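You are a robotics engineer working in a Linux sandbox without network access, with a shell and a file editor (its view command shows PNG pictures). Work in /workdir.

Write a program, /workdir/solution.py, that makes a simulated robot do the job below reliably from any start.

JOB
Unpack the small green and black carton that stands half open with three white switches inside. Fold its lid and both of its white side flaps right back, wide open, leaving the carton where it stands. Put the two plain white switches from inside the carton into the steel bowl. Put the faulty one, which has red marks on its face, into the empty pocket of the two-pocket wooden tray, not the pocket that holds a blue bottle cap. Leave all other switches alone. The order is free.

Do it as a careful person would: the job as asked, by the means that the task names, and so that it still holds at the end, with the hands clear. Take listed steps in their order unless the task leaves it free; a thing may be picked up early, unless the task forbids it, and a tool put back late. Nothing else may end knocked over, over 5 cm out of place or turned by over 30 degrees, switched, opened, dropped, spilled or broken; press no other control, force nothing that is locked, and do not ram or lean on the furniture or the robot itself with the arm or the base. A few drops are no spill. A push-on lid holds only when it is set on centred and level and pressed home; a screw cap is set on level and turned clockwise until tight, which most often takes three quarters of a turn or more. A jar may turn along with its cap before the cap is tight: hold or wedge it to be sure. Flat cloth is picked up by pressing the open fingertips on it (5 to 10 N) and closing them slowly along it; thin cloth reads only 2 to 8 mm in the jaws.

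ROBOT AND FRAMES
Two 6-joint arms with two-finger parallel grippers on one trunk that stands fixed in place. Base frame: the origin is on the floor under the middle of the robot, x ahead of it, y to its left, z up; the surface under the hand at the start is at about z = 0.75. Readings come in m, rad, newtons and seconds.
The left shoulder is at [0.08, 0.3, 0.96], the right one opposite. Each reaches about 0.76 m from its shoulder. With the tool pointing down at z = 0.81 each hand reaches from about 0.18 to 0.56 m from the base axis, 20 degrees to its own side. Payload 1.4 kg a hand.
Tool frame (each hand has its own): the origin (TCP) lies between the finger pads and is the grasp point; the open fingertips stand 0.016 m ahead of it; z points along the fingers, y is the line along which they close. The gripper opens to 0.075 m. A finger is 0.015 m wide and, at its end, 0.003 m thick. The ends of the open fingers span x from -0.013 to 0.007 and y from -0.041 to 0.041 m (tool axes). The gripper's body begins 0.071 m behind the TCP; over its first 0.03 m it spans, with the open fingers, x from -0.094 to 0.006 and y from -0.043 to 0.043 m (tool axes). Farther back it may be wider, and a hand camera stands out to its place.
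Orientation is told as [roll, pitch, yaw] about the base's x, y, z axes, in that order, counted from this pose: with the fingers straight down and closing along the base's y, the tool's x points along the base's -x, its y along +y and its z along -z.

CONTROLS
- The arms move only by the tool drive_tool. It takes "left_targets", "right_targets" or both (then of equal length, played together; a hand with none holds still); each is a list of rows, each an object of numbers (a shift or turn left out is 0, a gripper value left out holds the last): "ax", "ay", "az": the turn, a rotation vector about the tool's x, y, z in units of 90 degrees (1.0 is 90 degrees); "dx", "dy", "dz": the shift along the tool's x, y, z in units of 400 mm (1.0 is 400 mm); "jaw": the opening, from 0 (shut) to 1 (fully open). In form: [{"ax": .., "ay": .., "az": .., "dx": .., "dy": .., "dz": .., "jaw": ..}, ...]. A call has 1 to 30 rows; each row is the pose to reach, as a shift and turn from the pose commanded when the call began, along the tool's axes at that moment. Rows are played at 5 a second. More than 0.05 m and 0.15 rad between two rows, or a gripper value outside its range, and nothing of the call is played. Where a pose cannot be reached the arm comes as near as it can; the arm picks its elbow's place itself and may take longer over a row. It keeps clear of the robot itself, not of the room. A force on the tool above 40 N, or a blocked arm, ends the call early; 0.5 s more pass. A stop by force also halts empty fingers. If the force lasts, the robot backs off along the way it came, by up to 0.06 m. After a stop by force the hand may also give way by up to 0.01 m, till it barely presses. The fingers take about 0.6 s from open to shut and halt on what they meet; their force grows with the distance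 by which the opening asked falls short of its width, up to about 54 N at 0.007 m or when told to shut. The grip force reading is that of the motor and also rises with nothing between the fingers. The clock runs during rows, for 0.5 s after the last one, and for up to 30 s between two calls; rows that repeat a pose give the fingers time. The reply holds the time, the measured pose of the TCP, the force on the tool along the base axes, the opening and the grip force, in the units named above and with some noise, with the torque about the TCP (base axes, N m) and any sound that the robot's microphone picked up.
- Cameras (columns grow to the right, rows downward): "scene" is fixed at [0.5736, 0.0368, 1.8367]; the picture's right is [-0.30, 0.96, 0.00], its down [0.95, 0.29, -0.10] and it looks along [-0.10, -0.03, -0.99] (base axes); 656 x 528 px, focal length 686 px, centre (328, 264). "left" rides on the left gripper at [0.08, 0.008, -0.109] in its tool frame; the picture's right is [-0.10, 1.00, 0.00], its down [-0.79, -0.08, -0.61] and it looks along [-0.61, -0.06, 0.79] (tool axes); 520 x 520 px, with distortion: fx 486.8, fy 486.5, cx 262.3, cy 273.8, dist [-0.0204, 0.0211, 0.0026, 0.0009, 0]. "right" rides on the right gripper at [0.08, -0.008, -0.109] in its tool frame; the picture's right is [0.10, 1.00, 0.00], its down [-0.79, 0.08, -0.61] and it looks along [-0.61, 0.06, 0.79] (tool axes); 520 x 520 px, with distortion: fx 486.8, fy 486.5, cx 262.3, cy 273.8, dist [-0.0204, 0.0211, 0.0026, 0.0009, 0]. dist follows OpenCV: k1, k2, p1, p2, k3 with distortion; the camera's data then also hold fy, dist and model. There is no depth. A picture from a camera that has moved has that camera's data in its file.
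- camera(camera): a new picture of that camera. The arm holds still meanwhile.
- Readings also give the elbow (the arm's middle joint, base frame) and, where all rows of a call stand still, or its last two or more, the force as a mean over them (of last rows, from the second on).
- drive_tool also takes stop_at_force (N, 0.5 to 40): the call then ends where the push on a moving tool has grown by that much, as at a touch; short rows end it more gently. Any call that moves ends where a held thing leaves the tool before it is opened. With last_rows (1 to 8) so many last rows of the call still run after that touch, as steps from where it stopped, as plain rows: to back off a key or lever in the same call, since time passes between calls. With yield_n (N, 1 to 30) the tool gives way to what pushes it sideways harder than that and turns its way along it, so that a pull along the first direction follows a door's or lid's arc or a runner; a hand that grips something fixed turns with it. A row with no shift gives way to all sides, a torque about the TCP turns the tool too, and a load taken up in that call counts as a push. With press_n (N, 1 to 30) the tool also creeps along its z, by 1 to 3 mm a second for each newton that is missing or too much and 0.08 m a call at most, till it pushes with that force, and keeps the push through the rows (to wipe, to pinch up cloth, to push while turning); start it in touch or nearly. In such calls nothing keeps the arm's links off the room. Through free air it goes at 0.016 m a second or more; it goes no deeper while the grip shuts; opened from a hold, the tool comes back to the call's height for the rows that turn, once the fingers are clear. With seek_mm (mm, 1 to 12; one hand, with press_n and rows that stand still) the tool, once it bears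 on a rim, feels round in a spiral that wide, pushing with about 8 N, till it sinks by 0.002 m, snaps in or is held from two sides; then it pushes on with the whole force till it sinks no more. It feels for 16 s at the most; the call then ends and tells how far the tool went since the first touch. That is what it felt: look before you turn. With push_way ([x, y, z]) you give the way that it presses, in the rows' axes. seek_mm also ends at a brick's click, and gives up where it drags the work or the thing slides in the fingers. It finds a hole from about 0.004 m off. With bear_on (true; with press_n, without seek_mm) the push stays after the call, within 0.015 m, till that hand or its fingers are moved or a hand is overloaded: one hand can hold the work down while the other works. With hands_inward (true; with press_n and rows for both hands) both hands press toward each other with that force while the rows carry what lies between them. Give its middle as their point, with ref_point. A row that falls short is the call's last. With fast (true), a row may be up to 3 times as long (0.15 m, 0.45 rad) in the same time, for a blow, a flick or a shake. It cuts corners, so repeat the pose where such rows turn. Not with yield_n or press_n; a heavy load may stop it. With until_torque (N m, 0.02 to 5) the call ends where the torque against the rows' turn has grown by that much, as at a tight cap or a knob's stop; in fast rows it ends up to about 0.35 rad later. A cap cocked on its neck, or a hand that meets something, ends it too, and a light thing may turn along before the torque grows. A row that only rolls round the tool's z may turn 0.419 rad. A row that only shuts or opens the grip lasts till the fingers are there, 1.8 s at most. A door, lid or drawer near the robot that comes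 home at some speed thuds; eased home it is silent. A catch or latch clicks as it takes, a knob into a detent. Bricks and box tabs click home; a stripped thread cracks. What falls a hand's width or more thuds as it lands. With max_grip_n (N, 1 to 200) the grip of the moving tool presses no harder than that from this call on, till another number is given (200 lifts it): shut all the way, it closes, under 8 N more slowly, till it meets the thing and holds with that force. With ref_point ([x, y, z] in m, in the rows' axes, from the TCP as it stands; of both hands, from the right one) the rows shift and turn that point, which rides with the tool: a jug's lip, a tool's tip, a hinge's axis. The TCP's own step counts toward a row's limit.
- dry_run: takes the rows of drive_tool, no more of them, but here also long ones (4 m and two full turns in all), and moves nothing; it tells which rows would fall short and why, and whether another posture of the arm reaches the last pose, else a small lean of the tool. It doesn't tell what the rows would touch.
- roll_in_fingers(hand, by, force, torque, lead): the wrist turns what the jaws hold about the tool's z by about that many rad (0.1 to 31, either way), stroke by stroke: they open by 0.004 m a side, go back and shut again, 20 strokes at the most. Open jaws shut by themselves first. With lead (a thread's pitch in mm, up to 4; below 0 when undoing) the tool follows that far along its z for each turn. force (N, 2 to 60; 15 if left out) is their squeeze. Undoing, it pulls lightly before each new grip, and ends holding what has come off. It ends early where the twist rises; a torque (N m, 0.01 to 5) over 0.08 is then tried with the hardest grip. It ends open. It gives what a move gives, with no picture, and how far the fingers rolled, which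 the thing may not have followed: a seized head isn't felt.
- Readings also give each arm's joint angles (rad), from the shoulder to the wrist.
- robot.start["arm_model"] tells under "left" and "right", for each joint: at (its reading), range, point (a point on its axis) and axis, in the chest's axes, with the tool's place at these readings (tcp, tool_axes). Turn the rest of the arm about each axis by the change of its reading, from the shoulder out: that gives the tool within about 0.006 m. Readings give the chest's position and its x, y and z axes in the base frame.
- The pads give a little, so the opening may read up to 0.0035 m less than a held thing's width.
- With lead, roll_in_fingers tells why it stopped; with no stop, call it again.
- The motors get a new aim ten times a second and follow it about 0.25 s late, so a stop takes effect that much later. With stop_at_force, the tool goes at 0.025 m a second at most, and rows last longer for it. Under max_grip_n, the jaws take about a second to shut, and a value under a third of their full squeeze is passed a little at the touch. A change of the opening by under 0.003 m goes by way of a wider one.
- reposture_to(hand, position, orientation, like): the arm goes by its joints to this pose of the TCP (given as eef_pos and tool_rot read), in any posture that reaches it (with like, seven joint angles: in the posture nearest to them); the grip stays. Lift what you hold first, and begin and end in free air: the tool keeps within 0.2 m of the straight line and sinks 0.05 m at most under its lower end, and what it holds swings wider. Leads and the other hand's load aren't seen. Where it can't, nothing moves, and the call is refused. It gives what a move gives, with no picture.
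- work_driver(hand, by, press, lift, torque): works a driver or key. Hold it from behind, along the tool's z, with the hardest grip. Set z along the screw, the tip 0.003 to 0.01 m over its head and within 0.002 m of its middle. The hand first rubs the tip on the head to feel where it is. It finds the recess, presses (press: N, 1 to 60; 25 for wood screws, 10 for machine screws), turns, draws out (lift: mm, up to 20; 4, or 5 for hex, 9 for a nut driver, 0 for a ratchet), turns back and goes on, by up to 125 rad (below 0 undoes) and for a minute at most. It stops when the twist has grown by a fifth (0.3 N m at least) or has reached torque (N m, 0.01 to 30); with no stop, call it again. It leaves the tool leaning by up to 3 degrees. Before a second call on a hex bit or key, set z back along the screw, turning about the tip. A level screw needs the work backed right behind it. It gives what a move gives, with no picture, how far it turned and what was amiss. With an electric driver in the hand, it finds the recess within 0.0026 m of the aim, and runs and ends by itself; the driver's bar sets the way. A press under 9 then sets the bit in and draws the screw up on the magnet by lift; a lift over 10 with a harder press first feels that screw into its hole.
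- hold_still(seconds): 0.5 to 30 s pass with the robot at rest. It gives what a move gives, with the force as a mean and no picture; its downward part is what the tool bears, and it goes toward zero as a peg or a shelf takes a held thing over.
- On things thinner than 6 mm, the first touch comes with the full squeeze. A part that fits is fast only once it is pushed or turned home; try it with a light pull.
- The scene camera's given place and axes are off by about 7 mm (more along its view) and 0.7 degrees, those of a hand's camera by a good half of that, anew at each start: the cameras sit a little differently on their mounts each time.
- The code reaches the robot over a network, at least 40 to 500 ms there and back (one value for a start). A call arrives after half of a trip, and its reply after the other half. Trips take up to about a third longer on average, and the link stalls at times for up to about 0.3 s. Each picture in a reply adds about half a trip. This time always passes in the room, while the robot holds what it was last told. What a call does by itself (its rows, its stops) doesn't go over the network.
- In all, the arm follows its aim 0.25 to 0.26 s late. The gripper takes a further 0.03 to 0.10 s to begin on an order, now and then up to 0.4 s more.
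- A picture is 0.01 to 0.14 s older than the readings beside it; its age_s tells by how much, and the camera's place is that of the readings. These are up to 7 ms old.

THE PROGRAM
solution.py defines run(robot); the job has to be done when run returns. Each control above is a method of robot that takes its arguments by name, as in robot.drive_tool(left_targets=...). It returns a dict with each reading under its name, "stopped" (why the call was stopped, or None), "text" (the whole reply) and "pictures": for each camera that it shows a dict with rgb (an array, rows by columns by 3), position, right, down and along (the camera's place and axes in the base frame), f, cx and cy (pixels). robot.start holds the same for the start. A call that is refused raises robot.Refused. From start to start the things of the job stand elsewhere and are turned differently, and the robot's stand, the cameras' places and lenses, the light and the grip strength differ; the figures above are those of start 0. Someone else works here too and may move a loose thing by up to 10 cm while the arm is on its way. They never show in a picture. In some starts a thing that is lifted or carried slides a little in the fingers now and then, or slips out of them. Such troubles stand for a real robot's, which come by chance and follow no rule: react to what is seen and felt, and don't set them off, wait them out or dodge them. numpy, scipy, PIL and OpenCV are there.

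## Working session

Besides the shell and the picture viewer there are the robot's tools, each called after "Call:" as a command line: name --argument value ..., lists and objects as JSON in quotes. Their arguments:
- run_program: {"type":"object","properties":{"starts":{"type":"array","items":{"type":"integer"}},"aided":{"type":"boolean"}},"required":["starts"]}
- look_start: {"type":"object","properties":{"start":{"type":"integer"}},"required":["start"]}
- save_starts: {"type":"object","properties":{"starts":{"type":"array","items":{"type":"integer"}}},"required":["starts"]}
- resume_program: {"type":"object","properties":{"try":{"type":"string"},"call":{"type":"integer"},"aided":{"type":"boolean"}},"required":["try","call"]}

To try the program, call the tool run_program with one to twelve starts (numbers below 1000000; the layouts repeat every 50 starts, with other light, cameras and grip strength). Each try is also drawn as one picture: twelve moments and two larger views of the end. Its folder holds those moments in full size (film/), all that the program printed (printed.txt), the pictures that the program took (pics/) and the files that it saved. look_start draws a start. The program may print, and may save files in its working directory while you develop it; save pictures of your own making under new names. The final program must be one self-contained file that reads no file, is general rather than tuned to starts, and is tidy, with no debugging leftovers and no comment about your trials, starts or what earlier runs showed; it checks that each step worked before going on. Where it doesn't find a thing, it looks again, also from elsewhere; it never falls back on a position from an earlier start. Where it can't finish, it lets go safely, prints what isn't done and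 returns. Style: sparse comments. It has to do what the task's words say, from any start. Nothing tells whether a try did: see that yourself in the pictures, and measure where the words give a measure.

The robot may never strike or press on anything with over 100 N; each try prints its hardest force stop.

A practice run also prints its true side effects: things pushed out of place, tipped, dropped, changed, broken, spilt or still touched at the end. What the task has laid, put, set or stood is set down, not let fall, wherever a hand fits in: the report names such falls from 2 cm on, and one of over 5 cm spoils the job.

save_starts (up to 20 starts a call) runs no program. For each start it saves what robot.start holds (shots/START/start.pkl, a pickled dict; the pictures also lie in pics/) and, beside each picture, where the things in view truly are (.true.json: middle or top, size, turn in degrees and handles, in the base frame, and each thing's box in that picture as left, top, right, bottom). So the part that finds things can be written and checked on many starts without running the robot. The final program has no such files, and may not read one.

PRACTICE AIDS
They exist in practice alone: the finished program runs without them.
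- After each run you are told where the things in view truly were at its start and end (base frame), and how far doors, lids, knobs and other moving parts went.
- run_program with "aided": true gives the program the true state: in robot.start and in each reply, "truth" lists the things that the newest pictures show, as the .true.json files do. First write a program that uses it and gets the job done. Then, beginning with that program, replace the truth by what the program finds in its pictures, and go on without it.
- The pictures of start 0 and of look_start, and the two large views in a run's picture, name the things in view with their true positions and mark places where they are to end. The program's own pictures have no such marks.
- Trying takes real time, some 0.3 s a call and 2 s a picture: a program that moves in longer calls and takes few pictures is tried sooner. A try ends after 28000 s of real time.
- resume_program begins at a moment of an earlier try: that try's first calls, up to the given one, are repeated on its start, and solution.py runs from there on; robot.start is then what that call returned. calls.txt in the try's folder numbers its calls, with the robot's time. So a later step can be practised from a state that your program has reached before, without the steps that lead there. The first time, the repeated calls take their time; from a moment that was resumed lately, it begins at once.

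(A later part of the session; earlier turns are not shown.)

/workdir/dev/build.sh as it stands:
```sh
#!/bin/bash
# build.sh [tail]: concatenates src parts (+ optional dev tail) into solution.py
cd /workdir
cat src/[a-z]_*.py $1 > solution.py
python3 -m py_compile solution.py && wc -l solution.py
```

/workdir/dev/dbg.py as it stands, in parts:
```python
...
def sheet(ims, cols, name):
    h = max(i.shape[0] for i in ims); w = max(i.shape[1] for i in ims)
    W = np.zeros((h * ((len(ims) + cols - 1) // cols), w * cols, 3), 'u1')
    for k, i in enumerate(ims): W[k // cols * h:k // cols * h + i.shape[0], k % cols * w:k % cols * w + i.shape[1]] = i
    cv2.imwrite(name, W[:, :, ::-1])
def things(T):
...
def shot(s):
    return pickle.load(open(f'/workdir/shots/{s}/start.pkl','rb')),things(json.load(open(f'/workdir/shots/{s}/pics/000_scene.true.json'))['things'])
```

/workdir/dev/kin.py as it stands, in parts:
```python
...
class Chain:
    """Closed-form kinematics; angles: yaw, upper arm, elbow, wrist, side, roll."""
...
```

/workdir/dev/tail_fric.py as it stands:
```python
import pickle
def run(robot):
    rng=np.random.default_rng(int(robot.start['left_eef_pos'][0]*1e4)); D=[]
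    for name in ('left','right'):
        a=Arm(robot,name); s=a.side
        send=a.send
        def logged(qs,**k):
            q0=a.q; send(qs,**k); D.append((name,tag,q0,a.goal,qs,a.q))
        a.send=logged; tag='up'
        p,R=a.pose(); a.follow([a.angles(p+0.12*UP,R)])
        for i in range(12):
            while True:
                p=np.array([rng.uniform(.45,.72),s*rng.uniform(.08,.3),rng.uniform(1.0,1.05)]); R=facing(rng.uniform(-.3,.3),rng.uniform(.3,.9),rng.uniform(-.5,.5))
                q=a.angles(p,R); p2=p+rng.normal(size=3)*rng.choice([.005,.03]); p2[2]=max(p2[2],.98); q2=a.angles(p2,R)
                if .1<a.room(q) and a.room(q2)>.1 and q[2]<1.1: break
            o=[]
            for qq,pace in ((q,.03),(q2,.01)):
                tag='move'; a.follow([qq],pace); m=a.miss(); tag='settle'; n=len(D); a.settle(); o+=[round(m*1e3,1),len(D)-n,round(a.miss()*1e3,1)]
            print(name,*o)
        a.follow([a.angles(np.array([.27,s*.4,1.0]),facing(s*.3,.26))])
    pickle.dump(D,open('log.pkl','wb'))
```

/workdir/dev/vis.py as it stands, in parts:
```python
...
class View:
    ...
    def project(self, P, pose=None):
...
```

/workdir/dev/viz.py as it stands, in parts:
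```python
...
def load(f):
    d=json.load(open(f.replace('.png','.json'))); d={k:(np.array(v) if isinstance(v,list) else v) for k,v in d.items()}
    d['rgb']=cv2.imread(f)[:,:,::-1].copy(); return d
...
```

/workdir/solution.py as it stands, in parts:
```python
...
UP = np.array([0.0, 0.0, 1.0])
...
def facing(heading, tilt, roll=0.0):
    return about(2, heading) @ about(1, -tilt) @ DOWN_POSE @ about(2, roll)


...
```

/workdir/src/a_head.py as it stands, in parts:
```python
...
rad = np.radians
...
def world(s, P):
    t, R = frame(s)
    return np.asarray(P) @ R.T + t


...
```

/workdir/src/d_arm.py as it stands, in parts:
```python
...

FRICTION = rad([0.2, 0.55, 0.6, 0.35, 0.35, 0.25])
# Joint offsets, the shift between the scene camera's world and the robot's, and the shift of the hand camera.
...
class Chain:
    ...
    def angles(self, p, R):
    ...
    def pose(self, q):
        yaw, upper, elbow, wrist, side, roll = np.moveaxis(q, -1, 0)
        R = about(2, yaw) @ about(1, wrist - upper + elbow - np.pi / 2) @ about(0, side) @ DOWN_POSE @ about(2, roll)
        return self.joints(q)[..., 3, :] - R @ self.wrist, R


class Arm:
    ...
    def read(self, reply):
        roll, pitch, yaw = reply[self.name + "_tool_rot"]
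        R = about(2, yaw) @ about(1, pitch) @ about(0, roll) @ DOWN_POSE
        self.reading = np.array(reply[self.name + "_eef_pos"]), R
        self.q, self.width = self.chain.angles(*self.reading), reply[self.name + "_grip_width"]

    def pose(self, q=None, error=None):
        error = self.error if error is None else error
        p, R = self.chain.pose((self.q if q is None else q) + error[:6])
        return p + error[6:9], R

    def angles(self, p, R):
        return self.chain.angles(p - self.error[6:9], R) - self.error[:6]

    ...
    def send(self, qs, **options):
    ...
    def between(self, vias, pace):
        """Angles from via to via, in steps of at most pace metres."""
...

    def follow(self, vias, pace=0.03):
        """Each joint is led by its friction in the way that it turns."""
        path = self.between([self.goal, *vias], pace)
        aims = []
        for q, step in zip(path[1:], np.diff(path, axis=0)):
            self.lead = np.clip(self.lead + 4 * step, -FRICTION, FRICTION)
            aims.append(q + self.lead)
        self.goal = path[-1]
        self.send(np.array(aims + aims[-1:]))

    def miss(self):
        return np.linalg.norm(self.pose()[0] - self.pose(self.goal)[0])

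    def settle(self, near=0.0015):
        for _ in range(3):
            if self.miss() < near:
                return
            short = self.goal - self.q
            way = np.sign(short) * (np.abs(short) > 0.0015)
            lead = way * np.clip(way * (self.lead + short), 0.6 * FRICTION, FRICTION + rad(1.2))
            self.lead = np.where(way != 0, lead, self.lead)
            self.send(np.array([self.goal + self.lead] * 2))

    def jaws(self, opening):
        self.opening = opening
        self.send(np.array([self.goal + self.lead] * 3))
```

Call:
run_program --starts '[0,1]' --aided true

```text
start 0: the program ran to its end; ended at 183 s after 141 calls; force stops 0; side effects: none; picture: runs/009_start0/film.png
truly, at the start (base frame, m): small pale green carton lid middle [0.566, 0.015, 0.885], turned to 86.1 degrees (shut 0.0, open 170.0); small pale green carton left flap middle [0.517, 0.1, 0.842], turned to 64.9 degrees (shut 0.0, open 175.0); small pale green carton right flap middle [0.517, -0.07, 0.842], turned to 64.9 degrees (shut 0.0, open 175.0); red-crossed returned switch middle [0.51, 0.015, 0.76], turned 180.0 degrees; divided wooden tray near part top [0.514, -0.245, 0.755], turned -180.0 degrees; piano switch middle [0.51, 0.065, 0.76], turned 180.0 degrees; steel bowl middle [0.635, 0.283, 0.773], turned 0.0 degrees; piano switch middle [0.51, -0.035, 0.76], turned 180.0 degrees; plastic cup middle [0.39, 0.245, 0.788], turned -180.0 degrees; blue bottle cap middle [0.422, -0.245, 0.763], turned -180.0 degrees; divided wooden tray middle [0.47, -0.245, 0.777], turned -180.0 degrees; kitchen scale middle [0.45, 0.475, 0.759], turned -180.0 degrees; yellow duster middle [0.575, -0.454, 0.757], its own corners [[0.681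, -0.378, 0.751], [0.46, -0.36, 0.753], [0.469, -0.536, 0.751], [0.653, -0.554, 0.751]], 67% lying open; piano switch rocker middle [0.51, 0.065, 0.771], turned to 0.0 degrees (shut 0.0, open 10.0); piano switch rocker middle [0.51, -0.035, 0.771], turned to 0.0 degrees (shut 0.0, open 10.0); piano switch rocker middle [0.51, 0.015, 0.771], turned to 0.0 degrees (shut 0.0, open 10.0)
truly, at the end (base frame, m): small pale green carton lid middle [0.566, 0.015, 0.885], turned to 86.1 degrees (shut 0.0, open 170.0); small pale green carton left flap middle [0.517, 0.1, 0.842], turned to 64.9 degrees (shut 0.0, open 175.0); small pale green carton right flap middle [0.517, -0.07, 0.842], turned to 64.9 degrees (shut 0.0, open 175.0); red-crossed returned switch middle [0.51, 0.015, 0.76], turned 180.0 degrees; divided wooden tray near part top [0.514, -0.245, 0.755], turned -180.0 degrees; piano switch middle [0.51, 0.065, 0.76], turned 180.0 degrees; steel bowl middle [0.635, 0.283, 0.773], turned 0.0 degrees; piano switch middle [0.51, -0.035, 0.76], turned 180.0 degrees; plastic cup middle [0.39, 0.245, 0.788], turned -180.0 degrees; kitchen scale middle [0.45, 0.475, 0.759], turned -180.0 degrees; blue bottle cap middle [0.422, -0.245, 0.763], turned -180.0 degrees; divided wooden tray middle [0.47, -0.245, 0.777], turned -180.0 degrees; yellow duster middle [0.575, -0.454, 0.757], its own corners [[0.681, -0.378, 0.751], [0.46, -0.36, 0.753], [0.469, -0.536, 0.751], [0.653, -0.554, 0.751]], 67% lying open
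truly, parts that move: small pale green carton lid turns from 0 (shut) to 170 (open) degrees: 86.1 at the start, 86.1 to 86.1 on the way, 86.1 at the end; small pale green carton left flap turns from 0 (shut) to 175 (open) degrees: 64.9 at the start, 64.9 to 64.9 on the way, 64.9 at the end; small pale green carton right flap turns from 0 (shut) to 175 (open) degrees: 64.9 at the start, 64.9 to 64.9 on the way, 64.9 at the end; piano switch rocker turns from 0 (shut) to 10 (open) degrees: 0 at the start, 0 to 0 on the way, 0 at the end; piano switch rocker turns from 0 (shut) to 10 (open) degrees: 0 at the start, 0 to 0 on the way, 0 at the end; piano switch rocker turns from 0 (shut) to 10 (open) degrees: 0 at the start, 0 to 0 on the way, 0 at the end; piano switch rocker turns from 0 (shut) to 10 (open) degrees: 0 at the start, 0 to 0 on the way, 0 at the end
left 2.5 3 8.2 5.7 3 1.4
left 2.2 3 2.0 5.5 3 4.3
left 4.3 3 0.9 1.1 0 1.1
left 3.9 3 1.6 5.1 3 0.8
left 2.1 3 3.7 2.0 3 2.3
left 2.5 3 1.2 4.5 2 0.4
left 1.6 3 2.4 3.8 1 1.1
left 3.9 2 1.2 3.7 1 0.8
left 3.5 3 2.2 1.7 3 1.3
left 3.2 3 2.3 3.4 2 0.9
left 3.7 2 1.3 1.8 1 1.5
left 1.1 0 1.1 3.6 3 4.2
right 3.8 1 1.4 1.1 0 1.1
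right 3.7 3 0.9 3.0 3 1.5
right 1.7 1 0.5 0.7 0 0.7
right 5.9 2 1.2 2.9 1 1.3
right 6.0 3 3.4 4.6 3 2.1
right 1.4 0 1.4 0.7 0 0.7
right 3.5 2 1.5 5.6 1 1.1
right 0.4 0 0.4 2.7 3 2.6
right 3.8 3 3.3 6.8 1 1.3
right 4.5 1 0.7 4.2 1 1.4
right 2.1 1 1.2 2.0 2 1.5
right 1.0 0 1.0 7.1 1 0.5

start 1: the program ran to its end; ended at 223 s after 141 calls; force stops 0; side effects: none; picture: runs/009_start1/film.png
truly, at the start (base frame, m): small pale green carton lid middle [0.587, -0.07, 0.885], turned to 86.1 degrees (shut 0.0, open 170.0); small pale green carton left flap middle [0.538, 0.015, 0.842], turned to 64.9 degrees (shut 0.0, open 175.0); small pale green carton right flap middle [0.538, -0.155, 0.842], turned to 64.9 degrees (shut 0.0, open 175.0); red-crossed returned switch middle [0.531, -0.07, 0.76], turned 180.0 degrees; divided wooden tray near part top [0.535, -0.33, 0.755], turned -180.0 degrees; piano switch middle [0.531, -0.02, 0.76], turned 180.0 degrees; steel bowl middle [0.653, 0.239, 0.773], turned -112.0 degrees; piano switch middle [0.531, -0.12, 0.76], turned 180.0 degrees; blue bottle cap middle [0.443, -0.33, 0.763], turned -180.0 degrees; divided wooden tray middle [0.491, -0.33, 0.777], turned -180.0 degrees; kitchen scale middle [0.471, 0.39, 0.759], turned 180.0 degrees; plastic cup middle [0.411, 0.16, 0.788], turned -180.0 degrees; kitchen scale tare button middle [0.416, 0.476, 0.769], slid to -0.0 (shut 0.0, open 0.002); piano switch rocker middle [0.531, -0.12, 0.771], turned to 0.0 degrees (shut 0.0, open 10.0); piano switch rocker middle [0.531, -0.07, 0.771], turned to 0.0 degrees (shut 0.0, open 10.0); small pale green carton middle [0.531, -0.07, 0.782], turned -90.0 degrees
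truly, at the end (base frame, m): small pale green carton lid middle [0.587, -0.07, 0.885], turned to 86.1 degrees (shut 0.0, open 170.0); small pale green carton left flap middle [0.538, 0.015, 0.842], turned to 64.9 degrees (shut 0.0, open 175.0); small pale green carton right flap middle [0.538, -0.155, 0.842], turned to 64.9 degrees (shut 0.0, open 175.0); red-crossed returned switch middle [0.531, -0.07, 0.76], turned 180.0 degrees; divided wooden tray near part top [0.535, -0.33, 0.755], turned -180.0 degrees; piano switch middle [0.531, -0.02, 0.76], turned 180.0 degrees; steel bowl middle [0.653, 0.239, 0.773], turned -112.0 degrees; piano switch middle [0.531, -0.12, 0.76], turned 180.0 degrees; kitchen scale tare button middle [0.416, 0.476, 0.769], slid to -0.0 (shut 0.0, open 0.002); blue bottle cap middle [0.443, -0.33, 0.763], turned -180.0 degrees; kitchen scale middle [0.471, 0.39, 0.759], turned 180.0 degrees; divided wooden tray middle [0.491, -0.33, 0.777], turned -180.0 degrees; plastic cup middle [0.411, 0.16, 0.788], turned -180.0 degrees; yellow duster middle [0.625, -0.504, 0.757], its own corners [[0.731, -0.428, 0.751], [0.51, -0.41, 0.753], [0.519, -0.586, 0.751], [0.703, -0.604, 0.751]], 67% lying open; piano switch rocker middle [0.531, -0.12, 0.771], turned to 0.0 degrees (shut 0.0, open 10.0)
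truly, parts that move: small pale green carton lid turns from 0 (shut) to 170 (open) degrees: 86.1 at the start, 86.1 to 86.1 on the way, 86.1 at the end; small pale green carton left flap turns from 0 (shut) to 175 (open) degrees: 64.9 at the start, 64.9 to 64.9 on the way, 64.9 at the end; small pale green carton right flap turns from 0 (shut) to 175 (open) degrees: 64.9 at the start, 64.9 to 64.9 on the way, 64.9 at the end; kitchen scale tare button slides from 0 (shut) to 2 (open) mm: -0 at the start, -0 to -0 on the way, -0 at the end; piano switch rocker turns from 0 (shut) to 10 (open) degrees: 0 at the start, 0 to 0 on the way, 0 at the end; piano switch rocker turns from 0 (shut) to 10 (open) degrees: 0 at the start, 0 to 0 on the way, 0 at the end; piano switch rocker turns from 0 (shut) to 10 (open) degrees: 0 at the start, 0 to 0 on the way, 0 at the end; piano switch rocker turns from 0 (shut) to 10 (open) degrees: 0 at the start, 0 to 0 on the way, 0 at the end
left 3.4 2 1.1 0.5 0 0.5
left 1.3 0 1.3 2.2 1 1.2
left 3.1 1 0.6 3.1 1 0.8
left 1.7 3 2.3 7.1 3 10.0
left 2.3 3 0.8 3.3 3 1.8
left 4.2 2 1.4 3.1 3 2.1
left 6.7 2 0.9 5.0 1 1.5
left 1.4 0 1.4 3.2 3 3.0
left 4.1 2 1.0 5.1 1 1.2
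left 4.4 2 1.2 3.4 1 1.5
left 3.6 3 1.9 4.5 3 3.4
left 4.3 3 2.5 1.6 1 1.4
right 3.1 3 3.5 5.7 1 1.3
right 0.8 0 0.8 6.2 3 1.9
right 2.4 3 0.9 0.6 0 0.6
right 3.3 3 4.9 2.2 3 1.8
right 2.2 3 4.0 1.8 1 1.1
right 1.8 3 5.6 4.8 3 2.3
right 4.3 1 1.5 3.5 3 0.4
right 2.3 2 0.4 3.4 1 0.8
right 1.1 0 1.1 1.3 0 1.3
right 3.3 3 0.9 2.6 1 0.9
right 2.1 3 2.5 3.4 1 1.1
right 5.3 3 1.8 3.7 1 1.0
```

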